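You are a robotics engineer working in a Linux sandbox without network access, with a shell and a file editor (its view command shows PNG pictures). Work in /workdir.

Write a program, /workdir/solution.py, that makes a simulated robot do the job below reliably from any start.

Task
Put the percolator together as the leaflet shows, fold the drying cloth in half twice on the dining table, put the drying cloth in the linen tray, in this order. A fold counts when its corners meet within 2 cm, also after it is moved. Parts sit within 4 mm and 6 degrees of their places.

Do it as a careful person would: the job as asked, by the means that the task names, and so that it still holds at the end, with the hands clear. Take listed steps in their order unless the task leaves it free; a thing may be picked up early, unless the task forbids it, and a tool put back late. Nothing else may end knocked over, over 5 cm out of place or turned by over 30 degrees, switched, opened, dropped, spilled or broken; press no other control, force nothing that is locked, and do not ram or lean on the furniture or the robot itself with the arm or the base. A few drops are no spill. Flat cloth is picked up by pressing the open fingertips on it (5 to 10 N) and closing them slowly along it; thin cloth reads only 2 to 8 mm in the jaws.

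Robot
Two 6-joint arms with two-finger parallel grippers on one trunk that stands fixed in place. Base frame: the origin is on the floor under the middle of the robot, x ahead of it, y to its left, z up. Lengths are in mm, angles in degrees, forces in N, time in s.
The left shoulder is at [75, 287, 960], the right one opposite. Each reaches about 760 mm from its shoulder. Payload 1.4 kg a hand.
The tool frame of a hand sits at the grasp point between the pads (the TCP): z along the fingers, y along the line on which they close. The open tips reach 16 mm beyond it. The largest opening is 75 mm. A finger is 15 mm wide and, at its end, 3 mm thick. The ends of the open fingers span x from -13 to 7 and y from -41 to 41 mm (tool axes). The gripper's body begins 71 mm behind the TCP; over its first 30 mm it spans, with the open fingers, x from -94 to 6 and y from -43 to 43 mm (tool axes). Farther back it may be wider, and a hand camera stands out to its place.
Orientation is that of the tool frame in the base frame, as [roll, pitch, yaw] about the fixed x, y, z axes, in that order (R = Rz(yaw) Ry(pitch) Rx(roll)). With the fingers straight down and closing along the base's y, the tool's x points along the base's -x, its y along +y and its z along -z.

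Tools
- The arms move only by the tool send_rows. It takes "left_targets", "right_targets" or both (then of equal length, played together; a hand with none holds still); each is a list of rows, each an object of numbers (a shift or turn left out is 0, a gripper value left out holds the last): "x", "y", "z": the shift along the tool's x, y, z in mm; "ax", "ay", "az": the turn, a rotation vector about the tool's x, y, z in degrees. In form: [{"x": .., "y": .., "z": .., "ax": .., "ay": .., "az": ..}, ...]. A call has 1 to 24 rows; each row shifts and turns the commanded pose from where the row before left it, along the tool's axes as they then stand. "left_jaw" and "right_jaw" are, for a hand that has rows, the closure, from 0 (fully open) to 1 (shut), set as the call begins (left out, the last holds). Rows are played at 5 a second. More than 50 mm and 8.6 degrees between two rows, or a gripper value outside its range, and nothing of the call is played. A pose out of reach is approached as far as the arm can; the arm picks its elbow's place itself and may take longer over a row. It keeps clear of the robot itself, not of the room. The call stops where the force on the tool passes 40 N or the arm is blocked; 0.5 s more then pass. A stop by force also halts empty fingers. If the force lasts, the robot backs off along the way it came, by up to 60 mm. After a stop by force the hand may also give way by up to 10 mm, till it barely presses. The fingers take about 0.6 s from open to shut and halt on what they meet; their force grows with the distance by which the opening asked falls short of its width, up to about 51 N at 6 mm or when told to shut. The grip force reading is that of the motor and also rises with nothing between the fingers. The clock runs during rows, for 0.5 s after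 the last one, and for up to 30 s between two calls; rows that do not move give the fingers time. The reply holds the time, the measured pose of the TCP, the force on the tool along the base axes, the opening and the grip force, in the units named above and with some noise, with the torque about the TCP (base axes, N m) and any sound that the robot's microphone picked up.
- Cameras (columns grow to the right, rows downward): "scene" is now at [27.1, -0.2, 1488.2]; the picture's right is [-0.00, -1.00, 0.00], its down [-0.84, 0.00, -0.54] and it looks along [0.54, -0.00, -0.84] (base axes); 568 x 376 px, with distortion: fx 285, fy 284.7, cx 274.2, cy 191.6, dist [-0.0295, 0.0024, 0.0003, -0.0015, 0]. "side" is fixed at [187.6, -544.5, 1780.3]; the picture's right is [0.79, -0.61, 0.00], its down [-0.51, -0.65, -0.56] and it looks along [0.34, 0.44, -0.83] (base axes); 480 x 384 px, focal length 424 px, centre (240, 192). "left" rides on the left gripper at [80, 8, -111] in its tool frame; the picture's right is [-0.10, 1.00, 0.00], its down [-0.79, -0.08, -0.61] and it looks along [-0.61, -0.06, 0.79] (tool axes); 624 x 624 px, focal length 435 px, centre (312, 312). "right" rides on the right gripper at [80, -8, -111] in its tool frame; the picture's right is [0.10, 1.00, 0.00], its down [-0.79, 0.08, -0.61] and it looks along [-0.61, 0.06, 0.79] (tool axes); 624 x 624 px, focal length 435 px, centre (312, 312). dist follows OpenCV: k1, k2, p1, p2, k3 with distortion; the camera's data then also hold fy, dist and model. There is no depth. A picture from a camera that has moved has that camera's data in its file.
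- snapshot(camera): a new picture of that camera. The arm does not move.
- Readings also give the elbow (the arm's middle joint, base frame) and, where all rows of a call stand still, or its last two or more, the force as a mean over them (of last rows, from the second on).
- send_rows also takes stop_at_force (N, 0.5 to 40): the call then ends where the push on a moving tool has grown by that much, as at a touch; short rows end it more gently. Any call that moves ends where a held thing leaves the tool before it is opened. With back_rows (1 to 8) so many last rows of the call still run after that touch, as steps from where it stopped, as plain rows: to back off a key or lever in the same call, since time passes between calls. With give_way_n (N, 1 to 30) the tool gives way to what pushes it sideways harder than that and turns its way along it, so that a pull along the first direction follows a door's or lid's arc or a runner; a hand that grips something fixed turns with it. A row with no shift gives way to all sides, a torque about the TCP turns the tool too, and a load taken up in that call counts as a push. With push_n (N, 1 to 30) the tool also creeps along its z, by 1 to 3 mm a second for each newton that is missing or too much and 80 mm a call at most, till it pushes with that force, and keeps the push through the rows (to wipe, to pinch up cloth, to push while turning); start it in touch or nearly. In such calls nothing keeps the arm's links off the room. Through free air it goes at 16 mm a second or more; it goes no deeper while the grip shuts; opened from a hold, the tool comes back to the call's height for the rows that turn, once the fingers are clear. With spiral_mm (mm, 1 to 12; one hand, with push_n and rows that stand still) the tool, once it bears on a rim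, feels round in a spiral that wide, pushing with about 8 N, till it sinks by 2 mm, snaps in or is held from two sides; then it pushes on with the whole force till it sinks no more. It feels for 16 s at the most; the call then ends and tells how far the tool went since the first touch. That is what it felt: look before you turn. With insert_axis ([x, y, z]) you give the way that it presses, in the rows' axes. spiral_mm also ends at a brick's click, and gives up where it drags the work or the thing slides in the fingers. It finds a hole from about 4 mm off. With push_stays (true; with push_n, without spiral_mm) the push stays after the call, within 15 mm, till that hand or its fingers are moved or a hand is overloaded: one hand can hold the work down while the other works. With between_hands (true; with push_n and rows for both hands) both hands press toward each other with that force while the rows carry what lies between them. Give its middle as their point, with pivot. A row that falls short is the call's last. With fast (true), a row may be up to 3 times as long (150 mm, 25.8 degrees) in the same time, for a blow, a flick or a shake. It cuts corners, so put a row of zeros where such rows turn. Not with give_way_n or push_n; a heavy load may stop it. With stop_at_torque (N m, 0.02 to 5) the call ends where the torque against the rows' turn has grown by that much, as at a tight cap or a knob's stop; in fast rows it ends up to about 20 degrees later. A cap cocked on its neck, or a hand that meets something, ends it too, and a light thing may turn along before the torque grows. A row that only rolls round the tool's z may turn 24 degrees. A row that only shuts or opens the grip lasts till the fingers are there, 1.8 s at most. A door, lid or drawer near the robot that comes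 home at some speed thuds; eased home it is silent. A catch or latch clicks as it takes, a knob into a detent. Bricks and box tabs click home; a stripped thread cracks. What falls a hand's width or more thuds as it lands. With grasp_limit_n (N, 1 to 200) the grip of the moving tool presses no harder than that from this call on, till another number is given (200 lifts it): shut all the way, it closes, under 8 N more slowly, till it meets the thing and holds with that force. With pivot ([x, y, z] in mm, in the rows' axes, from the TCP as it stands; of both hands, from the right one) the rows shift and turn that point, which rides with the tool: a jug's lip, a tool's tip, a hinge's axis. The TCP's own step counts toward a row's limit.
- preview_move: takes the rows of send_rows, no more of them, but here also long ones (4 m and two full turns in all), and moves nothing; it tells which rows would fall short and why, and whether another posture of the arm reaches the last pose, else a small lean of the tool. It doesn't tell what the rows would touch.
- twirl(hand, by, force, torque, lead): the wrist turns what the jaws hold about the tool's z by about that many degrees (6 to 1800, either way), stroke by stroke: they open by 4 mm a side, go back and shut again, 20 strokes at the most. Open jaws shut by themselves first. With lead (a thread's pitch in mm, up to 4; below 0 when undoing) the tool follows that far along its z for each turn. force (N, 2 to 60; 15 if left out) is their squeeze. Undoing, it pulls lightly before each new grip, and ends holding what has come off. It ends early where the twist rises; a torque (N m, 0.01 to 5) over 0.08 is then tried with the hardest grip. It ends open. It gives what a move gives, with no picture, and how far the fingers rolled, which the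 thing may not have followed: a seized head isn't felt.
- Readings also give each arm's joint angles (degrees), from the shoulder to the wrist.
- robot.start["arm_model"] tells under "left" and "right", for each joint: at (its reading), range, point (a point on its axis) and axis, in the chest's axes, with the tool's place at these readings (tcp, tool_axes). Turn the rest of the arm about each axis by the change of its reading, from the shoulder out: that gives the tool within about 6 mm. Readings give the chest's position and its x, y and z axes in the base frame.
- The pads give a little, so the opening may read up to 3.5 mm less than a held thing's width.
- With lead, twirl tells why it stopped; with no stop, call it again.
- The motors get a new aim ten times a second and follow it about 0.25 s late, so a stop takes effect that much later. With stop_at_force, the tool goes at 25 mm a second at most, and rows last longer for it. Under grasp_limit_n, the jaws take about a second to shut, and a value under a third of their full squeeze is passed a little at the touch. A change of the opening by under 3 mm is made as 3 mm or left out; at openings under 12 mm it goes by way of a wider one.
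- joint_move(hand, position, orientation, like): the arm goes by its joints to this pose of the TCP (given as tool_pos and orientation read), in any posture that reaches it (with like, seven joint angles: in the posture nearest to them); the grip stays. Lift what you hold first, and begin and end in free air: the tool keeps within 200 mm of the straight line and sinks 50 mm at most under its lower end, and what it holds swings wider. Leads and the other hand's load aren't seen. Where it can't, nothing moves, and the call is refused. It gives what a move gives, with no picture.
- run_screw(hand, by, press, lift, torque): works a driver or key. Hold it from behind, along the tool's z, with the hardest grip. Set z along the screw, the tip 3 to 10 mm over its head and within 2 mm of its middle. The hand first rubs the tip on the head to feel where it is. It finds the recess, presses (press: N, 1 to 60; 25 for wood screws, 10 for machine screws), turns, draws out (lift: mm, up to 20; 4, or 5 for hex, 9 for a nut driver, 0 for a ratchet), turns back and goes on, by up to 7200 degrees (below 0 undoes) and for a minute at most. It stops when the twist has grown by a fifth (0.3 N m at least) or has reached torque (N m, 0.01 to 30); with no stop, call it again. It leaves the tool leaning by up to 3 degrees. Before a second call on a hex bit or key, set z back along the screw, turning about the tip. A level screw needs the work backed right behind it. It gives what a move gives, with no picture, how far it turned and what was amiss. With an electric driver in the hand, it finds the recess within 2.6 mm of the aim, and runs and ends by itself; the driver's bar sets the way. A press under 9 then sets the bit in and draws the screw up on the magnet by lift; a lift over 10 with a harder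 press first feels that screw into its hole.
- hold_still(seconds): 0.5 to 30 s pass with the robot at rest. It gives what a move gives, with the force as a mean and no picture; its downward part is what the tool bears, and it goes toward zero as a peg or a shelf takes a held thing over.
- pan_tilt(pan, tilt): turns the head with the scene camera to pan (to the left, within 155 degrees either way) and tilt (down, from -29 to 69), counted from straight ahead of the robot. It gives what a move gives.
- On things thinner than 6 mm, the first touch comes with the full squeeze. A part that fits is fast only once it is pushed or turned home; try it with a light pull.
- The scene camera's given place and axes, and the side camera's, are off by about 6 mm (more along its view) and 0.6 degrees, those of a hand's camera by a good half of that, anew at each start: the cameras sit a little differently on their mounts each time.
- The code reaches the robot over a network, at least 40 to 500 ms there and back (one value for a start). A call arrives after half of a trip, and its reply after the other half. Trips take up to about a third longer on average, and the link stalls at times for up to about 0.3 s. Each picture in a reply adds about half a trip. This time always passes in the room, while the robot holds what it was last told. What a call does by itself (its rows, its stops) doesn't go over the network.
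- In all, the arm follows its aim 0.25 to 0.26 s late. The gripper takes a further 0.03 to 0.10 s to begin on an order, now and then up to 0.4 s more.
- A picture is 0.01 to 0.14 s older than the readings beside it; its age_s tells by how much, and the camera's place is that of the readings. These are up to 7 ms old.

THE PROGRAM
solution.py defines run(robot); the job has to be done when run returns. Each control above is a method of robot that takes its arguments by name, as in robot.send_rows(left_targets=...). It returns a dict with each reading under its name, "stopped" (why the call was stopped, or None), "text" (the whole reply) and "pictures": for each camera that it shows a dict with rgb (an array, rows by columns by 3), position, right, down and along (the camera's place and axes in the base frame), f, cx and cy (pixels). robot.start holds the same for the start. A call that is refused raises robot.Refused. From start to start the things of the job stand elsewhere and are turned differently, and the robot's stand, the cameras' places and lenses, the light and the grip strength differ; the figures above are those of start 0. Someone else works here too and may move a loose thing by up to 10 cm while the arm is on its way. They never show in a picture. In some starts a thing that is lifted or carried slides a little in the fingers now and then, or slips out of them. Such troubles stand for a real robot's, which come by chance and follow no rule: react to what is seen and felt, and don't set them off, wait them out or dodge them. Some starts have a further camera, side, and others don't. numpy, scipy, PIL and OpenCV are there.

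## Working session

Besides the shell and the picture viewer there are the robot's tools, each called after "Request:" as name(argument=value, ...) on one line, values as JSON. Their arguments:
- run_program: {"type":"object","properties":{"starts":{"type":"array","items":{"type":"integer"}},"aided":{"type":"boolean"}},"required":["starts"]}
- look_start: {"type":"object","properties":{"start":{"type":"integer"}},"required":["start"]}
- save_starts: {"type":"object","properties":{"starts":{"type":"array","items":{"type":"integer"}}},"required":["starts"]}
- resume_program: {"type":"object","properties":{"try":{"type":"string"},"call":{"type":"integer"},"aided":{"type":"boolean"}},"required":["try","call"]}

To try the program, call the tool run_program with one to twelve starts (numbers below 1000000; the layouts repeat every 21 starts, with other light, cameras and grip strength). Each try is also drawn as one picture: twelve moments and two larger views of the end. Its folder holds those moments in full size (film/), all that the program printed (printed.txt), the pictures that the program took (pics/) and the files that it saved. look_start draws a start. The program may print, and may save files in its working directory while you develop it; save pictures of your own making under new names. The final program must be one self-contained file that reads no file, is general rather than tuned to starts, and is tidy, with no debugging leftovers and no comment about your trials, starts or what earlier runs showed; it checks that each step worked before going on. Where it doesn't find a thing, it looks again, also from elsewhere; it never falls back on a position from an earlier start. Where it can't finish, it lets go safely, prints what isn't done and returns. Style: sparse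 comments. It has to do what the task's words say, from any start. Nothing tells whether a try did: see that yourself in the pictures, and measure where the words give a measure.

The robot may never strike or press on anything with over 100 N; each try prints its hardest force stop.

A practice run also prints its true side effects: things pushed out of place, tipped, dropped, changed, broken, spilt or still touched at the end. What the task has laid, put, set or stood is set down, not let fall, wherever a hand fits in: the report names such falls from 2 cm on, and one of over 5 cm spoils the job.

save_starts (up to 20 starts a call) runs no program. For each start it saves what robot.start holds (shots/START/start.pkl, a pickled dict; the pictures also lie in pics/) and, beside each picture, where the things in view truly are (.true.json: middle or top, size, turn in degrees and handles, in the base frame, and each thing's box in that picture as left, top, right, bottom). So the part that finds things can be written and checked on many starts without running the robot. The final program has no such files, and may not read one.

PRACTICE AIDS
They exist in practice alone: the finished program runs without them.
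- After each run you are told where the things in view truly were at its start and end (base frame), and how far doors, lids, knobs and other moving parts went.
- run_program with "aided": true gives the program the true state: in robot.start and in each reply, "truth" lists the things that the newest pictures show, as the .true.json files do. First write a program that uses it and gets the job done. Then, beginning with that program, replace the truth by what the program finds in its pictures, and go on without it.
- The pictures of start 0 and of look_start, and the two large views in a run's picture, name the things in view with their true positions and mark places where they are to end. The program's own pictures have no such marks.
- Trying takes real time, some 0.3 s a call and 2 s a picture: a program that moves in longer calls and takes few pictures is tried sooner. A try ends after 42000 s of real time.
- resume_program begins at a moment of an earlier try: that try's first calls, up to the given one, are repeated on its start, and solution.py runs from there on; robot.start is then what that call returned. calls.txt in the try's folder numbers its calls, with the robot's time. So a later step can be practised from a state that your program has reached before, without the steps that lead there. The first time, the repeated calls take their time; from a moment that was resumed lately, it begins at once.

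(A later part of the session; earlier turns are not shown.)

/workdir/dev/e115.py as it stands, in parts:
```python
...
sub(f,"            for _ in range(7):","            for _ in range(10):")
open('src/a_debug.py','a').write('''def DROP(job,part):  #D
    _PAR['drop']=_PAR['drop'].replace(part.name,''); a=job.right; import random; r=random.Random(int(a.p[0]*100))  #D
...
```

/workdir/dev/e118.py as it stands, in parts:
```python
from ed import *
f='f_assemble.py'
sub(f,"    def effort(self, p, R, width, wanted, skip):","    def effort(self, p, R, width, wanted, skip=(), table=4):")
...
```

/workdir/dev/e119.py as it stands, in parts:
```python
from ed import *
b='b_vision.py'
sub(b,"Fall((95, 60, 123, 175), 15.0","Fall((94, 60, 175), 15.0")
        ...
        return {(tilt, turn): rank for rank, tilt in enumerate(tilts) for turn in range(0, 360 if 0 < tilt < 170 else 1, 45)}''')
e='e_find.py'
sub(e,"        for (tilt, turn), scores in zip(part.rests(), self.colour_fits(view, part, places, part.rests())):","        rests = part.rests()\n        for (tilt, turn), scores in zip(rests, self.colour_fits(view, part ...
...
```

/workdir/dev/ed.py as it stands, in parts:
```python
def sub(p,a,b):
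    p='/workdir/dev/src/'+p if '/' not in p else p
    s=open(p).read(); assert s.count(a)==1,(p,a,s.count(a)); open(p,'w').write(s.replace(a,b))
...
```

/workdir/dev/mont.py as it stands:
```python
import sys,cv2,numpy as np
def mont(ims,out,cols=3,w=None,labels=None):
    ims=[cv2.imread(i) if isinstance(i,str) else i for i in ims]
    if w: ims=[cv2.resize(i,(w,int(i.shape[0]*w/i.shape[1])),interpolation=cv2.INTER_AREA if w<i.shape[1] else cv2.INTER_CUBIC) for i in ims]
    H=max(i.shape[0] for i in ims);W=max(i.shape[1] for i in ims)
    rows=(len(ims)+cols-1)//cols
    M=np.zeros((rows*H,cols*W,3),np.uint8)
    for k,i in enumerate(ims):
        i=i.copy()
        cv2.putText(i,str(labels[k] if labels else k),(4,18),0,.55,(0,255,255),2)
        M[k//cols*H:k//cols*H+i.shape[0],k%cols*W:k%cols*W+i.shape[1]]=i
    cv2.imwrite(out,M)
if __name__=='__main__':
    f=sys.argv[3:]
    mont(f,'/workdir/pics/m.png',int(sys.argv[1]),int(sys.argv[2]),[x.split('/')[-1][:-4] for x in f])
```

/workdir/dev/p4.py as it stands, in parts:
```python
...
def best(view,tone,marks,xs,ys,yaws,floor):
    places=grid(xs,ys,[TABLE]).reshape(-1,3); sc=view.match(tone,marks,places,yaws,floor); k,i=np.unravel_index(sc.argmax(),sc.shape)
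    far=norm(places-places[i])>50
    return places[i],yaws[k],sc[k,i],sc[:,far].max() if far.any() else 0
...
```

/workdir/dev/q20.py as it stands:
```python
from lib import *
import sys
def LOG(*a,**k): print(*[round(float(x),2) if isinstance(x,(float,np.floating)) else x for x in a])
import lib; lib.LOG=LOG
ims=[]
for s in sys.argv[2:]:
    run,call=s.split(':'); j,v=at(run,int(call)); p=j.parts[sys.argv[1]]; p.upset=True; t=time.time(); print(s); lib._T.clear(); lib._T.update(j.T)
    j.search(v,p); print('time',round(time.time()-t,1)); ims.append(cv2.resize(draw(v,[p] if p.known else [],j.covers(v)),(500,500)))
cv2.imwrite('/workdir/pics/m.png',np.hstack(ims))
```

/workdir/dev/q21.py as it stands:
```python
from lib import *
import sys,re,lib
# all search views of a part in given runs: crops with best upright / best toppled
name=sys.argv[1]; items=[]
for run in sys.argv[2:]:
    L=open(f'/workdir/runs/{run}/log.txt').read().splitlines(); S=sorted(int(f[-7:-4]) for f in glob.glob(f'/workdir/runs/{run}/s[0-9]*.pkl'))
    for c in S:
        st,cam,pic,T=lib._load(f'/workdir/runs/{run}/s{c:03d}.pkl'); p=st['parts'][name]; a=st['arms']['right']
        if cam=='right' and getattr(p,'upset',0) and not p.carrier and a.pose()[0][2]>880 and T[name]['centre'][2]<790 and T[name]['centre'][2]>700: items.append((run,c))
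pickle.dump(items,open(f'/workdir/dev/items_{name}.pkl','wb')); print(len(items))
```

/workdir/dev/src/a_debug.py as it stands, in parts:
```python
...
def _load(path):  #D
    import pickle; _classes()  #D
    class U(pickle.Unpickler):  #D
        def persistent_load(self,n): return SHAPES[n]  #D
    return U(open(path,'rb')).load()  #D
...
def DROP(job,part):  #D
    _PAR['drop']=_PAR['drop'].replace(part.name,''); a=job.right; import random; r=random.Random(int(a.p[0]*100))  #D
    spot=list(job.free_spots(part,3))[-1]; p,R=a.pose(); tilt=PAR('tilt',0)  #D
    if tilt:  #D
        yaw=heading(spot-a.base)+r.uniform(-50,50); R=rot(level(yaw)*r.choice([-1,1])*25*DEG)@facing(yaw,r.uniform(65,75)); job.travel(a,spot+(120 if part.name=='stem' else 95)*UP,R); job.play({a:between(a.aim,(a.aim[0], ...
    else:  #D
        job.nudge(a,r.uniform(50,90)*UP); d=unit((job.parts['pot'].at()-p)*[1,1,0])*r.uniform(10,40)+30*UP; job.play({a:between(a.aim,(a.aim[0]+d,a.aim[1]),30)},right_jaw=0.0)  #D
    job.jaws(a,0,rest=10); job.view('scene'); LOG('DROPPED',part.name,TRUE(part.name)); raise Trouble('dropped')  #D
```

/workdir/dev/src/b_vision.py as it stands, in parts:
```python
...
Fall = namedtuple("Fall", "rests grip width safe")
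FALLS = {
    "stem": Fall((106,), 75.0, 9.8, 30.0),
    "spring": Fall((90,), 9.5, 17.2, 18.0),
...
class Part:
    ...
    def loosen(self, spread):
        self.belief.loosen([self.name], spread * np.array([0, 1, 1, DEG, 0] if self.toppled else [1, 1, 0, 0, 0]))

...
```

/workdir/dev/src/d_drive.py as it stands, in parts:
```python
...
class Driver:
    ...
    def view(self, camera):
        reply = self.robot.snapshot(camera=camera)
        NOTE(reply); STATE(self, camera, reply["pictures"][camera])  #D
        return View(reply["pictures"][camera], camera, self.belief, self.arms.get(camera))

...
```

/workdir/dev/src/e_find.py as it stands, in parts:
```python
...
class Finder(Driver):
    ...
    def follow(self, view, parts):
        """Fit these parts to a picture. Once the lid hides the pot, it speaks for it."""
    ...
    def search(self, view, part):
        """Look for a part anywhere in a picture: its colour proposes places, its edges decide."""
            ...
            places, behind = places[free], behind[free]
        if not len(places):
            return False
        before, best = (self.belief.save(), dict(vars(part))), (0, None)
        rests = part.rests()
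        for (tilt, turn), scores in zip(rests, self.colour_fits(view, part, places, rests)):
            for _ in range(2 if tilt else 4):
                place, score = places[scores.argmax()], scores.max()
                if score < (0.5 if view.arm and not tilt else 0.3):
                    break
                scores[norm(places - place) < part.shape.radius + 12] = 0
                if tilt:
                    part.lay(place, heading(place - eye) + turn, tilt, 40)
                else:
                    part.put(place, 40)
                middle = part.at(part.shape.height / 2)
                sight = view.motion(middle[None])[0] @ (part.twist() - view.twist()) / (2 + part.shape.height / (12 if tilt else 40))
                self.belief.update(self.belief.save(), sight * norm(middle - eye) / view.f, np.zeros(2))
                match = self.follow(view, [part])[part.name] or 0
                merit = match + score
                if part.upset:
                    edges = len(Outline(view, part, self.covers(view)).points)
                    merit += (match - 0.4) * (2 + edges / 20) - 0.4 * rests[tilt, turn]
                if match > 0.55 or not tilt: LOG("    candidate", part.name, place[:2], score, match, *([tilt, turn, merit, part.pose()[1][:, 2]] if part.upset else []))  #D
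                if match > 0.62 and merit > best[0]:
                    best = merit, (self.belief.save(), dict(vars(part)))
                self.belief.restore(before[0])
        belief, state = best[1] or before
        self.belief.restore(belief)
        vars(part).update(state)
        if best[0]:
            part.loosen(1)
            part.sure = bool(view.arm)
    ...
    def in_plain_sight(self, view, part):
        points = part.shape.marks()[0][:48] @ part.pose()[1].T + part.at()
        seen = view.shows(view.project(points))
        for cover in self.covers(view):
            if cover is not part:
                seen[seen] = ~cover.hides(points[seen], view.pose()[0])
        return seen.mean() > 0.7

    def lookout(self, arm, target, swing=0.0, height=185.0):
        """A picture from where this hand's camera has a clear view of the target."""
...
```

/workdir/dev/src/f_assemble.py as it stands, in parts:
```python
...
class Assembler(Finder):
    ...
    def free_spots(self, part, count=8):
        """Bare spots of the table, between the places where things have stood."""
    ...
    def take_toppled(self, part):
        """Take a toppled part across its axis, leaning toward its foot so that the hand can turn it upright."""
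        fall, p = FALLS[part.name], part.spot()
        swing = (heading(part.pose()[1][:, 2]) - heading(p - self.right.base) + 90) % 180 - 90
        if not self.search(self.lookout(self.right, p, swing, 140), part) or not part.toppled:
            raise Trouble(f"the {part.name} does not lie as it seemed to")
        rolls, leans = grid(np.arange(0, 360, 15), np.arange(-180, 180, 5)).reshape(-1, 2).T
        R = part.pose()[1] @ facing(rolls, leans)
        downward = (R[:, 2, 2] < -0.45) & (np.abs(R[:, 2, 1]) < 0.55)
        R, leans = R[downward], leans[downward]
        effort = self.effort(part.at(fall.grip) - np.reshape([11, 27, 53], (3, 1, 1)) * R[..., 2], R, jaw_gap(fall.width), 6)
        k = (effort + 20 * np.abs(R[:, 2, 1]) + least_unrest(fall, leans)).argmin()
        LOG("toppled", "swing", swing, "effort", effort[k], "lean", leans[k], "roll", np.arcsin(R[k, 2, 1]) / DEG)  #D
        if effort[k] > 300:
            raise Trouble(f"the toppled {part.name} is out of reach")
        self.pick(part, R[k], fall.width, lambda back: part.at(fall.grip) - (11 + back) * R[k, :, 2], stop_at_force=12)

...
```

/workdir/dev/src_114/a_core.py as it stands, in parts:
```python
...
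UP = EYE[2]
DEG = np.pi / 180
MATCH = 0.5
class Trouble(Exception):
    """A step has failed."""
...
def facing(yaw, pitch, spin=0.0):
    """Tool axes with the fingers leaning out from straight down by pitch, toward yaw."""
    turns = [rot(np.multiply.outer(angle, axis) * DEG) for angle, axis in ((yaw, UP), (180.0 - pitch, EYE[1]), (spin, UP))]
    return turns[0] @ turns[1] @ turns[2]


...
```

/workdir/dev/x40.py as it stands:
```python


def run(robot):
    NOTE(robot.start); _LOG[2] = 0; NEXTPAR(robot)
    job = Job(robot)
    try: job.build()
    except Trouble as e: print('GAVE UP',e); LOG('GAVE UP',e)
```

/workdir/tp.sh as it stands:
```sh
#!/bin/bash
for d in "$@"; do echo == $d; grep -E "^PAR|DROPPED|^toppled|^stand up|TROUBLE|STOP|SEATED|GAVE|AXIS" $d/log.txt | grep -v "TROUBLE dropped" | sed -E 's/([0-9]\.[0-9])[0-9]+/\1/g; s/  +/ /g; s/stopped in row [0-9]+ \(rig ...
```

View /workdir/pics/m.png

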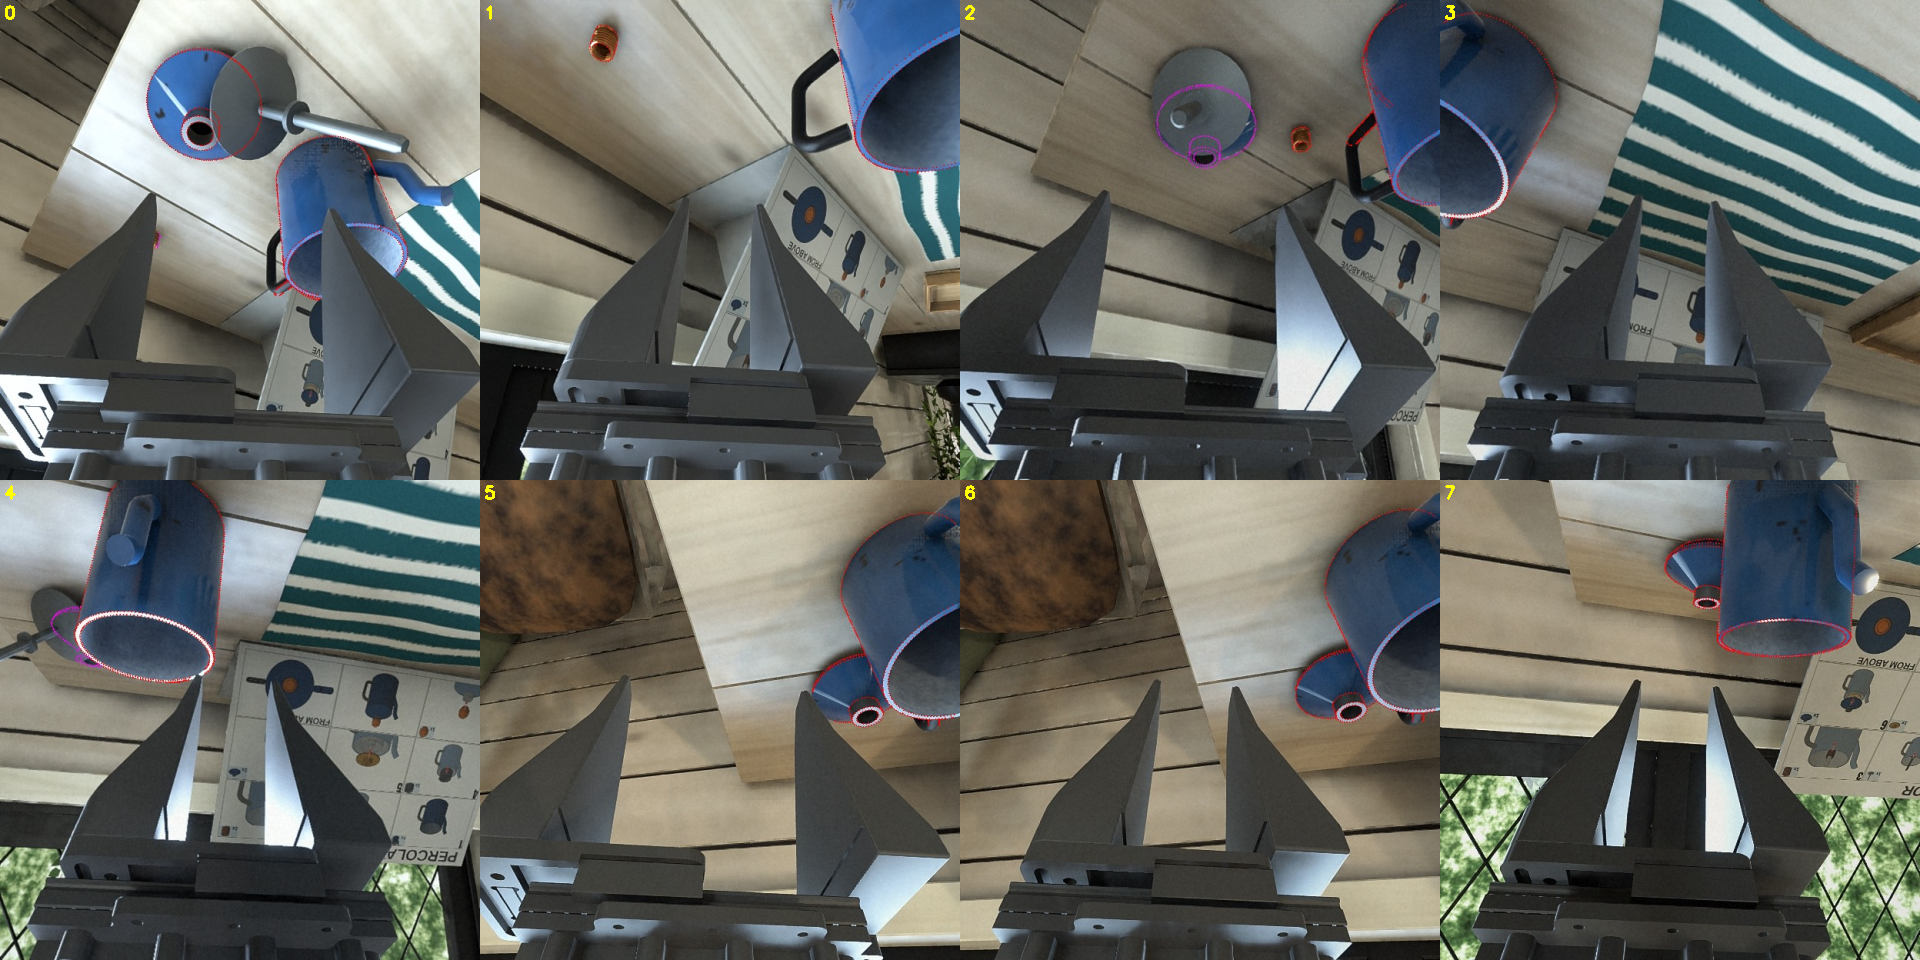

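```bash
cd /workdir/dev && python3 - <<'EOF'
from ed import *
sub('b_vision.py','Fall((106,), 75.0','Fall((106, 38, 18), 75.0')
sub('e_find.py',"if match > 0.62 and merit > best[0]:","if match > 0.62 and merit > best[0] and (not tilt or self.in_plain_sight(view, part)):")
sub('e_find.py',"if score < (0.5 if view.arm and not tilt else 0.3):","if score < (0.5 - 0.1 * bool(tilt) if view.arm else 0.3):")
sub('e_find.py',"(12 if tilt else 40)","(8 if tilt else 40)")
sub('a_debug.py',"spot=list(job.free_spots(part,3))[-1]","spot=list(job.free_spots(part,3))[0]")
sub('a_debug.py',"(120 if part.name=='stem' else 95)*UP","(85 if part.name=='stem' else 80)*UP")
sub('a_debug.py',"r.choice([-1,1])*25*DEG)@facing(yaw,r.uniform(65,75))","r.choice([-1,1])*15*DEG)@facing(yaw,r.uniform(68,74))")
EOF
python3 q22.py cup | grep BAD; python3 q22.py knob | grep BAD; python3 q22.py spring | grep BAD; sed -i "s/T\[name\]\['centre'\]\[2\]<790/T[name]['centre'][2]<830/" q21.py; python3 q21.py stem 116_start1 116_start3 116_start5 116_start6 117_start2 117_start11; python3 q22.py stem | cut -c1-100
```

```text
start135 114 true 90 got None BAD up (0.17, -2.8) down (90, 0.55, 3.7)
start6 159 true 179 got 0 BAD up (0.64, 2.4) down (90, 0.68, 2.0)
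60
start1 51 true 106 got 106  up None down (106, 0.87, 9.5)
start1 53 true 106 got 106  up None down (106, 0.91, 12.5)
start1 77 true 0 got 0  up (0.97, 12.2) down (18, 0.63, 4.6)
start1 80 true 0 got 0  up (0.95, 10.5) down (18, 0.63, 3.5)
start1 82 true 0 got 0  up (0.99, 12.8) down (18, 0.66, 5.4)
start3 40 true 0 got 0  up (0.96, 11.9) down (18, 0.6, 4.0)
start3 43 true 0 got 0  up (0.95, 11.4) down (18, 0.59, 3.5)
start3 45 true 0 got 0  up (0.96, 14.1) down (18, 0.57, 4.2)
start5 44 true 0 got 0  up (0.94, 11.6) down (18, 0.7, 5.7)
start5 47 true 0 got None BAD up None down None
start5 49 true 0 got None BAD up None down None
start6 43 true 0 got 0  up (0.96, 12.7) down (18, 0.64, 5.0)
start6 46 true 0 got None BAD up None down None
start6 48 true 0 got None BAD up None down None
start2 41 true 38 got None BAD up None down None
start2 43 true 38 got 38  up None down (38, 0.96, 12.1)
start2 84 true 38 got None BAD up None down None
start2 86 true 38 got None BAD up None down None
start2 88 true 38 got None BAD up None down None
start11 41 true 39 got 39  up None down (38, 0.88, 9.1)
start11 43 true 39 got None BAD up None down (106, 0.86, 3.5)
start11 45 true 39 got None BAD up None down (106, 0.83, 2.9)
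start11 52 true 39 got 39  up None down (38, 0.82, 7.1)
start11 54 true 39 got None BAD up None down (38, 0.6, 3.3)
start11 56 true 39 got 39  up None down (38, 0.81, 5.2)
start11 60 true 39 got 38  up None down (38, 0.77, 7.4)
start11 62 true 39 got 38  up None down (38, 0.82, 7.1)
start11 64 true 39 got 38  up None down (38, 0.91, 10.1)
start11 68 true 39 got 38  up None down (38, 0.9, 10.9)
start11 72 true 39 got None BAD up None down (38, 0.86, 5.0)
start11 74 true 39 got None BAD up (0.14, -0.7) down None
```

```bash
cd /workdir/dev && sed -i 's/if match > 0.55 or not tilt: LOG/if match > PAR("show", 0.55) or not tilt: LOG/' src/e_find.py && sed -i 's/^ims=\[\]/ims=[]; lib._PAR["show"]=0/' q20.py && python3 q20.py cup 113_start135:114 | grep -v "\[ 54" | cut -c1-110 | head -30
```

```text
113_start135:114
    candidate cup [ 646. -264.] 0.65 0.16 0 0 -3.07 [0. 0. 1.]
    candidate cup [ 646. -264.] 0.66 0.28 90 0 -0.86 [0.65 0.76 0.  ]
    candidate cup [ 642. -264.] 0.64 0.22 90 24 -1.69 [0.27 0.96 0.  ]
    candidate cup [ 538. -148.] 0.55 0.3 90 24 -0.55 [-0.33  0.95  0.  ]
    candidate cup [ 646. -264.] 0.65 0.85 90 48 6.16 [-0.33  0.94  0.  ]
    candidate cup [ 538. -148.] 0.57 0.18 90 48 -1.87 [-0.68  0.73  0.  ]
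    candidate cup [ 646. -264.] 0.67 0.84 90 72 6.04 [-0.33  0.94  0.  ]
    candidate cup [ 538. -152.] 0.55 0.29 90 72 -0.6 [-0.92  0.39  0.  ]
    candidate cup [ 646. -264.] 0.67 0.16 90 96 -3.22 [-0.82  0.57  0.  ]
    candidate cup [ 642. -264.] 0.65 0.21 90 120 -2.82 [-0.99  0.17  0.  ]
    candidate cup [ 646. -264.] 0.65 0.26 90 144 -1.84 [-0.97 -0.23  0.  ]
    candidate cup [ 538. -160.] 0.55 0.17 90 144 -3.2 [-0.66 -0.75  0.  ]
    candidate cup [ 646. -264.] 0.65 0.21 90 168 -2.73 [-0.8  -0.61  0.  ]
    candidate cup [ 538. -160.] 0.58 0.22 90 168 -2.32 [-0.3  -0.96  0.  ]
    candidate cup [ 646. -264.] 0.65 0.16 90 192 -3.59 [-0.48 -0.88  0.  ]
    candidate cup [ 646. -264.] 0.63 0.52 90 216 2.83 [ 0.33 -0.94 -0.  ]
    candidate cup [ 646. -264.] 0.65 0.58 90 240 3.81 [ 0.33 -0.95  0.  ]
    candidate cup [ 538. -160.] 0.56 0.23 90 240 -2.26 [ 0.82 -0.58  0.  ]
    candidate cup [ 646. -264.] 0.66 0.29 90 264 -1.13 [ 0.69 -0.73  0.  ]
    candidate cup [ 538. -160.] 0.57 0.5 90 264 2.06 [ 0.99 -0.08  0.13]
    candidate cup [ 646. -264.] 0.64 0.13 90 288 -2.64 [ 0.92 -0.39  0.  ]
    candidate cup [ 646. -264.] 0.64 0.21 90 312 -1.73 [1.   0.02 0.  ]
    candidate cup [ 538. -152.] 0.55 0.21 90 312 -1.56 [0.8 0.6 0. ]
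    candidate cup [ 646. -264.] 0.66 0.19 90 336 -1.95 [0.9  0.43 0.  ]
    candidate cup [ 538. -160.] 0.56 0.21 90 336 -1.56 [0.49 0.87 0.  ]
    candidate cup [ 646. -264.] 0.64 0.22 180 0 -2.04 [ 0.  0. -1.]
found cup right [ 663.08 -279.66  778.97] AXIS [-0.33  0.94  0.  ] [656.0, -260.0, -4.0] tilt 90
time 2.4
```

```bash
cd /workdir/dev && python3 q20.py cup 114_start135:114 | grep -v "\[ 5[0-9]" | cut -c1-110 | awk 'NR<4 || /\[-?0\.[0-5]/ || /found/' | head -30
```

```text
114_start135:114
    candidate cup [ 646. -252.] 0.67 0.14 0 0 -4.2 [0. 0. 1.]
    candidate cup [ 642. -248.] 0.66 0.41 90 0 0.8 [ 0.76 -0.64  0.  ]
    candidate cup [ 646. -252.] 0.68 0.27 90 96 -1.34 [0.56 0.83 0.  ]
    candidate cup [ 646. -252.] 0.68 0.34 90 120 -0.69 [0.18 0.98 0.  ]
    candidate cup [ 642. -248.] 0.66 0.55 90 144 3.69 [-0.32  0.95  0.03]
    candidate cup [ 646. -256.] 0.67 0.22 90 288 -1.95 [-0.39 -0.92  0.  ]
```

View /workdir/pics/m.png

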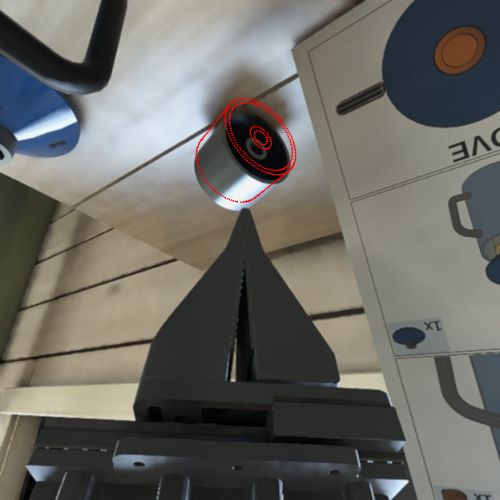

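```bash
cd /workdir/dev && python3 - <<'EOF'
from ed import *
sub('e_find.py',"                merit = match + score\n","                if tilt and match > MATCH:\n                    part.loosen(3)\n                    match = self.follow(view, [part])[part.name] or 0\n                merit = match + score\n")
sub('f_assemble.py','''        if not self.search(self.lookout(self.right, p, swing, 140), part) or not part.toppled:
            raise Trouble(f"the {part.name} does not lie as it seemed to")
''','''        self.search(self.lookout(self.right, p, swing, 140), part)
        if not part.toppled:
            raise Trouble(f"the {part.name} is standing after all")
''')
EOF
python3 q20.py cup 114_start135:114 | grep found; python3 q22.py cup | grep BAD; python3 q22.py knob | grep BAD;  python3 build.py x40.py && cd .. && ./par.sh "{'*':[{'drop':'stem spring cup knob','tilt':1},{'drop':'spring cup knob','tilt':1}]}"
```

```text
found cup right [ 667.   -284.14  778.98] AXIS [-0.33  0.94  0.01] [656.0, -260.0, -4.0] tilt 90
2187 lines
```

Request:
run_program(starts=[0,2,4,11], aided=true)

```text
start 0: the program ran to its end; ended at 324 s after 172 calls; force stops 1, the hardest at 48 N; side effects: none; picture: runs/118_start0/film.png
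truly, at the start (base frame, mm): coffee pot middle [544.0, -252.0, 807.0], turned 20.0 degrees; pump stem middle [502.0, -402.0, 815.0], turned -65.0 degrees; copper spring middle [732.0, -223.0, 760.0], turned 150.0 degrees; coffee filter cup middle [314.0, -327.0, 770.0], turned -10.0 degrees; spreader plate middle [393.0, -233.0, 757.0], turned -92.0 degrees; coffee pot lid middle [647.0, -412.0, 773.0], turned -112.0 degrees; amber knob middle [399.0, -338.0, 765.0], turned 63.0 degrees; drying cloth middle [493.0, 45.0, 751.0], its own corners [[339.0, -155.0, 751.0], [619.0, -165.0, 751.0], [641.0, 237.0, 751.0], [359.0, 247.0, 751.0]], 100% lying open; dining table top [571.0, 30.0, 750.0], turned -90.0 degrees; linen tray top [539.0, 421.0, 757.0], turned -98.0 degrees
truly, at the end (base frame, mm): coffee pot middle [544.0, -252.0, 807.0], turned 20.0 degrees; pump stem middle [546.0, -252.0, 819.0], turned -46.0 degrees; copper spring middle [743.0, -187.0, 760.0], turned 144.0 degrees; coffee filter cup middle [314.0, -327.0, 770.0], turned -10.0 degrees; spreader plate middle [393.0, -233.0, 757.0], turned -92.0 degrees; coffee pot lid middle [647.0, -412.0, 773.0], turned -112.0 degrees; amber knob middle [399.0, -338.0, 765.0], turned 63.0 degrees; drying cloth middle [493.0, 45.0, 751.0], its own corners [[339.0, -155.0, 751.0], [619.0, -165.0, 751.0], [641.0, 237.0, 751.0], [359.0, 247.0, 751.0]], 100% lying open; dining table top [571.0, 30.0, 750.0], turned -90.0 degrees; linen tray top [539.0, 421.0, 757.0], turned -98.0 degrees; leaflet middle [790.0, 42.0, 883.0], turned -83.0 degrees; linen tray middle [539.0, 421.0, 765.0], turned -98.0 degrees
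GAVE UP the spring is not in its place

start 2: the program ran to its end; ended at 632 s after 422 calls; force stops 0; side effects: none; picture: runs/118_start2/film.png
truly, at the start (base frame, mm): coffee pot middle [456.0, -267.0, 807.0], turned -1.0 degrees; pump stem middle [338.0, -400.0, 815.0], turned 165.0 degrees; copper spring middle [645.0, -360.0, 760.0], turned 36.0 degrees; coffee filter cup middle [234.0, -426.0, 770.0], turned -76.0 degrees; spreader plate middle [266.0, -219.0, 757.0], turned 1.0 degrees; coffee pot lid middle [470.0, -401.0, 773.0], turned -155.0 degrees; amber knob middle [236.0, -337.0, 765.0], turned 2.0 degrees; drying cloth middle [375.0, 41.0, 751.0], its own corners [[226.0, -164.0, 751.0], [508.0, -166.0, 751.0], [517.0, 237.0, 751.0], [235.0, 239.0, 751.0]], 100% lying open; dining table top [471.0, 30.0, 750.0], turned -90.0 degrees; linen tray top [417.0, 411.0, 757.0], turned -99.0 degrees; leaflet middle [666.0, 38.0, 883.0], turned -87.0 degrees
truly, at the end (base frame, mm): coffee pot middle [458.0, -265.0, 807.0], turned 3.0 degrees; pump stem middle [460.0, -265.0, 819.0], turned -163.0 degrees; copper spring middle [460.0, -266.0, 815.0], turned -73.0 degrees; coffee filter cup middle [460.0, -265.0, 843.0], turned -101.0 degrees; spreader plate middle [460.0, -266.0, 870.0], turned -47.0 degrees; coffee pot lid middle [459.0, -265.0, 881.0], turned -142.0 degrees; amber knob middle [459.0, -265.0, 910.0], turned 21.0 degrees; drying cloth middle [375.0, 41.0, 751.0], its own corners [[226.0, -164.0, 751.0], [508.0, -166.0, 751.0], [517.0, 237.0, 751.0], [235.0, 239.0, 751.0]], 100% lying open; dining table top [471.0, 30.0, 750.0], turned -90.0 degrees; linen tray top [417.0, 411.0, 757.0], turned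 -99.0 degrees; linen tray middle [417.0, 411.0, 765.0], turned -99.0 degrees; leaflet middle [666.0, 38.0, 883.0], turned -87.0 degrees

start 4: the program ran to its end; ended at 519 s after 352 calls; force stops 0; side effects: none; picture: runs/118_start4/film.png
truly, at the start (base frame, mm): coffee pot middle [443.0, -278.0, 807.0], turned 8.0 degrees; pump stem middle [507.0, -398.0, 815.0], turned -179.0 degrees; copper spring middle [290.0, -318.0, 760.0], turned 38.0 degrees; coffee filter cup middle [314.0, -401.0, 770.0], turned -95.0 degrees; spreader plate middle [288.0, -234.0, 757.0], turned 104.0 degrees; coffee pot lid middle [664.0, -326.0, 773.0], turned -96.0 degrees; amber knob middle [641.0, -231.0, 765.0], turned 152.0 degrees; drying cloth middle [458.0, 44.0, 751.0], its own corners [[315.0, -164.0, 751.0], [595.0, -158.0, 751.0], [595.0, 243.0, 751.0], [314.0, 239.0, 751.0]], 100% lying open; dining table top [521.0, 30.0, 750.0], turned -90.0 degrees; linen tray top [436.0, 393.0, 757.0], turned -105.0 degrees; linen tray middle [436.0, 393.0, 765.0], turned -105.0 degrees
truly, at the end (base frame, mm): coffee pot middle [456.0, -285.0, 807.0], turned -7.0 degrees; pump stem middle [458.0, -285.0, 819.0], turned 159.0 degrees; copper spring middle [459.0, -285.0, 815.0], turned 27.0 degrees; coffee filter cup middle [458.0, -285.0, 845.0], turned -92.0 degrees; spreader plate middle [459.0, -285.0, 872.0], turned 70.0 degrees; coffee pot lid middle [457.0, -284.0, 881.0], turned -100.0 degrees; amber knob middle [457.0, -284.0, 910.0], turned -12.0 degrees; drying cloth middle [458.0, 44.0, 751.0], its own corners [[315.0, -164.0, 751.0], [595.0, -158.0, 751.0], [595.0, 243.0, 751.0], [314.0, 239.0, 751.0]], 100% lying open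; dining table top [521.0, 30.0, 750.0], turned -90.0 degrees; linen tray top [436.0, 393.0, 757.0], turned -105.0 degrees; linen tray middle [436.0, 393.0, 765.0], turned -105.0 degrees; leaflet middle [721.0, 28.0, 883.0], turned -87.0 degrees

start 11: the program ran to its end; ended at 770 s after 408 calls; force stops 0; side effects: none; picture: runs/118_start11/film.png
truly, at the start (base frame, mm): coffee pot middle [409.0, -320.0, 807.0], turned 5.0 degrees; pump stem middle [387.0, -435.0, 815.0], turned -87.0 degrees; copper spring middle [530.0, -322.0, 760.0], turned -108.0 degrees; coffee filter cup middle [260.0, -467.0, 770.0], turned -25.0 degrees; spreader plate middle [255.0, -256.0, 757.0], turned -78.0 degrees; coffee pot lid middle [578.0, -406.0, 773.0], turned -170.0 degrees; amber knob middle [251.0, -361.0, 765.0], turned -64.0 degrees; drying cloth middle [401.0, -11.0, 751.0], its own corners [[270.0, -227.0, 751.0], [551.0, -206.0, 751.0], [525.0, 196.0, 751.0], [245.0, 174.0, 751.0]], 100% lying open; dining table top [471.0, -20.0, 750.0], turned -90.0 degrees; linen tray top [441.0, 362.0, 757.0], turned -91.0 degrees; linen tray middle [441.0, 362.0, 765.0], turned -91.0 degrees
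truly, at the end (base frame, mm): coffee pot middle [409.0, -320.0, 807.0], turned 5.0 degrees; pump stem middle [412.0, -320.0, 819.0], turned -62.0 degrees; copper spring middle [413.0, -320.0, 815.0], turned 91.0 degrees; coffee filter cup middle [412.0, -320.0, 845.0], turned -57.0 degrees; spreader plate middle [310.0, -296.0, 757.0], turned -32.0 degrees; coffee pot lid middle [578.0, -406.0, 773.0], turned -170.0 degrees; amber knob middle [246.0, -360.0, 765.0], turned -65.0 degrees; drying cloth middle [401.0, -11.0, 751.0], its own corners [[270.0, -227.0, 751.0], [551.0, -206.0, 751.0], [525.0, 196.0, 751.0], [245.0, 174.0, 751.0]], 100% lying open; dining table top [471.0, -20.0, 750.0], turned -90.0 degrees; linen tray top [441.0, 362.0, 757.0], turned -91.0 degrees; leaflet middle [654.0, -23.0, 883.0], turned -91.0 degrees; linen tray middle [441.0, 362.0, 765.0], turned -91.0 degrees
GAVE UP the plate is not in its place
```

```bash
cd /workdir && W=100 ./tp.sh runs/118_* | grep -v "^found\|^PAR" | sed -E 's/^SEATED ([a-z]+) .*\] (\[.*)/SEATED \1 \2/' | uniq -c | sed 's/^ *1 //' | head -90
```

```text
== runs/118_start0
SEATED stem [2.0, 0.0, 4.0] tilt 0
TROUBLE the jaws missed the spring
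      5 TROUBLE the spring is not where it was
      2 TROUBLE the jaws missed the spring
TROUBLE the spring is not where it was
STOP : the force on the tool passed its limit at 48 N (the readings are from after the stop)
TROUBLE the jaws missed the spring
GAVE UP the spring is not in its place
== runs/118_start11
STOP : the held thing left the tool
TROUBLE the right arm was stopped on its way: : the held thing left the tool
SEATED stem [1.0, 0.0, 4.0] tilt 0
DROPPED spring [350.0, -422.0, -3.0] tilt 90
toppled swing 83.3 effort 3.1 lean 65.0 roll -0.1
stand up 13.9 [ 414.6 -412.0 750.0] tilt 13.3
SEATED spring [0.0, -1.0, 55.0] tilt 0
DROPPED cup [335.0, -444.0, -12.0] tilt 90
toppled swing -32.2 effort 0.0 lean -45.0 roll 0.0
stand up 0.7 [ 335.2 -447.5 750.0] tilt 4.3
SEATED cup [3.0, 0.0, 75.0] tilt 0
STOP : the held thing left the tool
TROUBLE the right arm was stopped on its way: : the held thing left the tool
      9 TROUBLE the plate was not found
GAVE UP the plate is not in its place
== runs/118_start2
DROPPED stem [703.0, -339.0, -6.0] tilt 17
toppled swing 62.1 effort 0.0 lean 55.0 roll -10.9
stand up 0.0 [ 569.4 -333.4 750.0] tilt 1.2
SEATED stem [1.0, 0.0, 4.0] tilt 0
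DROPPED spring [509.0, -332.0, -3.0] tilt 90
toppled swing -24.0 effort 0.0 lean -90.0 roll 0.0
stand up 71.0 [ 338.1 -400.9 750.0] tilt 89.2
toppled swing -65.5 effort 1.7 lean -40.0 roll -0.0
stand up 1.7 [ 338.1 -400.9 750.0] tilt 4.1
SEATED spring [-2.0, 0.0, 55.0] tilt 180
DROPPED cup [233.0, -426.0, 27.0] tilt 0
toppled swing -73.6 effort 0.0 lean -125.0 roll 0.3
TROUBLE the cup is not where it was
SEATED cup [2.0, 0.0, 73.0] tilt 180
SEATED plate [2.0, -1.0, 113.0] tilt 0
TROUBLE the lid is not where it was
SEATED lid [1.0, 0.0, 108.0] tilt 0
DROPPED knob [424.0, -447.0, -7.0] tilt 92
toppled swing -64.8 effort 2.7 lean 70.0 roll -14.9
stand up 49.6 [ 417.2 -401.6 750.0] tilt 15.6
SEATED knob [1.0, 0.0, 145.0] tilt 0
== runs/118_start4
DROPPED stem [676.0, -430.0, 0.0] tilt 0
SEATED stem [2.0, 1.0, 4.0] tilt 0
DROPPED spring [473.0, -435.0, -3.0] tilt 90
toppled swing 13.7 effort 0.5 lean -55.0 roll 0.0
stand up 28.8 [ 510.0 -398.4 750.0] tilt 14.1
TROUBLE the spring is not where it was
SEATED spring [3.0, 1.0, 55.0] tilt 180
DROPPED cup [617.0, -404.0, 0.0] tilt 0
SEATED cup [2.0, 0.0, 75.0] tilt 0
SEATED plate [3.0, 0.0, 115.0] tilt 0
SEATED lid [2.0, 1.0, 108.0] tilt 0
DROPPED knob [533.0, -390.0, -4.0] tilt 102
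toppled swing 15.3 effort 0.0 lean -50.0 roll -0.9
stand up 0.2 [ 541.1 -384.1 750.0] tilt 1.5
SEATED knob [1.0, 1.0, 145.0] tilt 0
```

```bash
cd /workdir && grep -A32 -m1 "KEEP spring" runs/118_start0/log.txt | cut -c1-150; echo ....; grep -A60 "DROPPED cup" runs/118_start2/log.txt | grep -v "^   t \|^route" | cut -c1-140 | head -36; cd dev; python3 - <<'EOF'
from lib import *
import lib
f=sorted(glob.glob('/workdir/runs/118_start11/s[0-9]*.pkl'))[-1]; print(lib._load(f)[3]['plate'])
EOF
```

```text
KEEP spring call 54
plan 30.0 33.49 18.24
plan staged 45.0 15.56 0.5 21.81 [ 501.12 -403.91  749.99]
plan staged 45.0 15.56 0.0 21.31 [ 558.81 -408.01  750.  ]
   t 93.7 r [ 541.9 -252.2 1007.9] [-0.5 -0.   1.9] [-1.   0.4 -0.4] 36.8
route 0 9 2.8 [20. 20.]
   t 97.9 r [ 723.8 -229.8  809.6] [-1.3  1.7 -1.6] [0.2 0.  0.8] 36.8
  v57 right spring:0.82
SHORT right hand out of reach, approached as far as the arm can: row 1 (row 1: the arm is stretched; short by 7.0 mm and 0.0 degrees)
   t 99.7 r [ 710.5 -226.9  800. ] [0. 0. 0.] [-0.8 -0.6  1.4] 36.8
  v59 right spring:0.67
SHORT right hand out of reach, approached as far as the arm can: row 2 (row 2: the arm is stretched; short by 12.0 mm and 0.0 degrees)
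   t 101.6 r [ 715.9 -229.9  794.6] [0. 0. 0.] [-2.   0.1  0.3] 36.8
  v61 right spring:0.56
SHORT right hand out of reach, approached as far as the arm can: row 2 (row 2: the arm is stretched; short by 7.0 mm and 0.0 degrees)
   t 103.6 r [ 720.5 -234.7  780.4] [0. 0. 0.] [0.2 0.6 0.3] 36.8
SHORT right hand out of reach, approached as far as the arm can: row 1 (row 1: the arm is stretched; short by 7.0 mm and 1.0 degrees)
   t 104.7 r [ 718.2 -234.1  769.4] [0. 0. 0.] [-2.  -0.6  1.5] 36.8
SHORT right hand out of reach, approached as far as the arm can: row 1 (row 1: the arm is stretched; short by 4.0 mm and 0.0 degrees)
   t 105.8 r [ 718.4 -234.   770. ] [0. 0. 0.] [ 0.2 -0.3  0.1] 36.8
SHORT right hand out of reach, approached as far as the arm can: row 1 (row 1: the arm is stretched; short by 4.0 mm and 0.0 degrees)
   t 106.8 r [ 718.5 -234.   770.3] [0. 0. 0.] [0.2 1.  0.3] 36.8
miss [-1.9   2.63  1.25]
   t 110.6 r [ 717.5 -233.6  769.4] [-0.9  0.4 -1. ] [ 0.4 -0.7  0.5] 0.2
width 0.2 0.0
TROUBLE the jaws missed the spring
   t 112.4 r [ 717.5 -233.3  769.3] [-0.9  0.7 -1. ] [0.8 0.2 0.1] 37.2
SHORT right hand out of reach, approached as far as the arm can: row 4 (row 4: the arm is stretched; short by 14.0 mm and 0.0 degrees)
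   t 114.1 r [ 713.1 -231.1  802.5] [0. 0. 0.] [-0.7 -0.7 -0.9] 37.2
KEEP spring call 68
route 1 0 0.5 [11.03 20.  ]
   t 117.4 r [ 605.8 -242.9  938.4] [ 0.4 -2.9  3.5] [ 1.5  0.  -0.6] 37.2
    candidate spring [ 742. -200.] 0.78 0.93
....
DROPPED cup [233.0, -426.0, 27.0] tilt 0
TROUBLE dropped
KEEP cup call 234
RESYNC [ 4.68 -3.83 17.94] [ 0.45 -1.34 -0.52]
  v236 right pot:1.00
    candidate cup [ 590. -368.] 0.51 0.11 0 0 -4.36 [0. 0. 1.]
    candidate cup [ 590. -368.] 0.47 0.8 180 0 4.58 [-0.    0.02 -1.  ]
found cup right [ 573.59 -388.72  789.96] AXIS [-0.    0.02 -1.  ] [233.0, -426.0, 27.0] tilt 0
  v238 right pot:0.99 cup:1.00
    candidate cup [ 570. -380.] 0.59 0.54 0 0 3.98 [-0. -0.  1.]
    candidate cup [ 570. -380.] 0.57 0.85 180 0 6.94 [-0.01  0.   -1.  ]
found cup right [ 574.24 -386.74  790.06] AXIS [-0.01  0.   -1.  ] [233.0, -426.0, 27.0] tilt 0
toppled swing -73.63 effort 0.0 lean -125.0 roll 0.36
  v243 right lid:0.41 cup:0.69
DOUBT cup 0.46
    candidate cup [ 586. -384.] 0.74 0.76 0 0 6.93 [0. 0. 1.]
    candidate cup [ 674. -296.] 0.53 0.04 0 0 -3.25 [0. 0. 1.]
    candidate cup [ 642. -332.] 0.5 0.48 0 0 1.91 [0. 0. 1.]
    candidate cup [ 586. -384.] 0.73 0.79 180 0 6.05 [-0.01  0.01 -1.  ]
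found cup right [ 572.94 -385.07  750.  ] AXIS [0. 0. 1.] [233.0, -426.0, 27.0] tilt 0
  v245 right lid:0.36 cup:1.00
TROUBLE the cup is not where it was
KEEP cup call 247
plan 15.0 0.0 1.25
  v250 right cup:0.57
  v252 right lid:0.01 cup:0.58
  v254 right lid:0.21 cup:0.59
miss [ 0.48 -0.13 -0.71]
width 56.7 21.5
SLID [3.8 0.  0.  0.  0. ] [ 4.32 -0.13 -0.67  0.    0.  ]
  v258 right cup:0.56
   off [ 114.43 -122.47] 20.36 tilt [ 0.88 -0.22] F -0.1 hand [ 4.32 -0.13 -0.67] [0.16 0.06]
SLID [ 4.32 -0.13 -0.67  0.    0.  ] [ 3.85 -0.18 -0.24  0.    0.  ]
  v260 right pot:0.90 stem:0.86 spring:0.88 cup:0.57
   off [ 0.11 -1.94] 153.85 tilt [0.47 0.14] F -0.7 hand [ 3.85 -0.18 -0.24] [0.19 0.11]
try 0 0
{'name': 'spreader plate', 'centre': [310.0, -296.0, 757.0], 'size': [59.0, 59.0, 14.0], 'yaw': -32.0, 'tilt': 180, 'foot_top_z': [750.0, 764.0]}
```

```bash
cd /workdir && python3 dev/mont.py 4 500 runs/118_start0/v057.jpg runs/118_start0/v061.jpg runs/118_start2/v245.jpg runs/118_start2/v252.jpg; grep -A22 "KEEP plate" runs/118_start11/log.txt | head -24 | cut -c1-140; for r in runs/1[01]*_start{0,21,42,63,84,105,126}; do [ -f $r/log.txt ] && grep -q "KEEP spring" $r/log.txt && { echo $r; grep -A14 -m1 "KEEP spring" $r/log.txt | grep -E "plan|SHORT" | cut -c1-100; }; done
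```

```text
KEEP plate call 231
plan 10.0 2.0 0.0
   t 405.2 r [ 408.8 -318.6  942.7] [-2.7 -0.9 -4.3] [-0.7  0.2  0. ] 41.5
route 0 1 1.9 [20. 20.]
   t 408.1 r [ 253.1 -257.7  813.4] [-0.3 -0.8  1.1] [ 1.1  0.2 -0.3] 41.5
  v234 right pot:0.83 plate:0.84
   t 410.5 r [ 251.2 -257.6  787.4] [-1.2 -0.8  1.2] [-0.5  0.   1.2] 41.5
  v236 right pot:0.87 plate:0.84
   t 412.6 r [ 251.8 -257.1  770.8] [-0.5 -0.3  0.6] [-0.3  0.   0.8] 41.5
  v238 right pot:0.80 plate:0.87 knob:1.00
   t 414.6 r [ 252.3 -257.8  769.4] [-1.5 -1.  -0.1] [-0.6 -0.5  1.2] 41.5
   t 415.8 r [ 252.6 -257.3  769.9] [-1.8 -1.1 -0.5] [ 0.3  0.3 -0.7] 41.5
miss [-0.18  0.16 -0.38]
   t 419.5 r [ 252.9 -257.   769.7] [-1.5 -0.8 -0.7] [-0.6  1.4  0.5] 21.0
width 21.0 21.5
   t 421.1 r [ 251.6 -257.   799.2] [-2.9 -1.  -1.1] [ 0.2 -0.2 -0.5] 21.0
  v243 right pot:0.88 plate:0.84
   off [-161.31   64.23] 29.55 tilt [0.55 0.27] F -0.5 hand [ 2.53 -0.18  0.11] [-0.29  0.27]
route 7 0 2.7 [20. 20.]
STOP stopped in row 8 (right hand): the held thing left the tool; the commanded pose is now the measured one
   t 424.6 r [ 321.5 -274.5  933.3] [0. 0. 0.] [-1.   0.3 -1.2] 3.6
TROUBLE the right arm was stopped on its way: stopped in row 8 (right hand): the held thing left the tool; the commanded pose is now the mea
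   t 425.8 r [ 320.5 -274.3  941.9] [-1.   0.1 -1.4] [-0.4 -0.2  0.6] 0.0
--
runs/118_start0
plan 30.0 33.49 18.24
plan staged 45.0 15.56 0.5 21.81 [ 501.12 -403.91  749.99]
plan staged 45.0 15.56 0.0 21.31 [ 558.81 -408.01  750.  ]
SHORT right hand out of reach, approached as far as the arm can: row 1 (row 1: the arm is stretched;
SHORT right hand out of reach, approached as far as the arm can: row 2 (row 2: the arm is stretched;
SHORT right hand out of reach, approached as far as the arm can: row 2 (row 2: the arm is stretched;
runs/111_start126
plan 30.0 41.38 17.24
plan staged 50.0 10.3 7.59 24.14 [ 504.05 -403.25  750.05]
```

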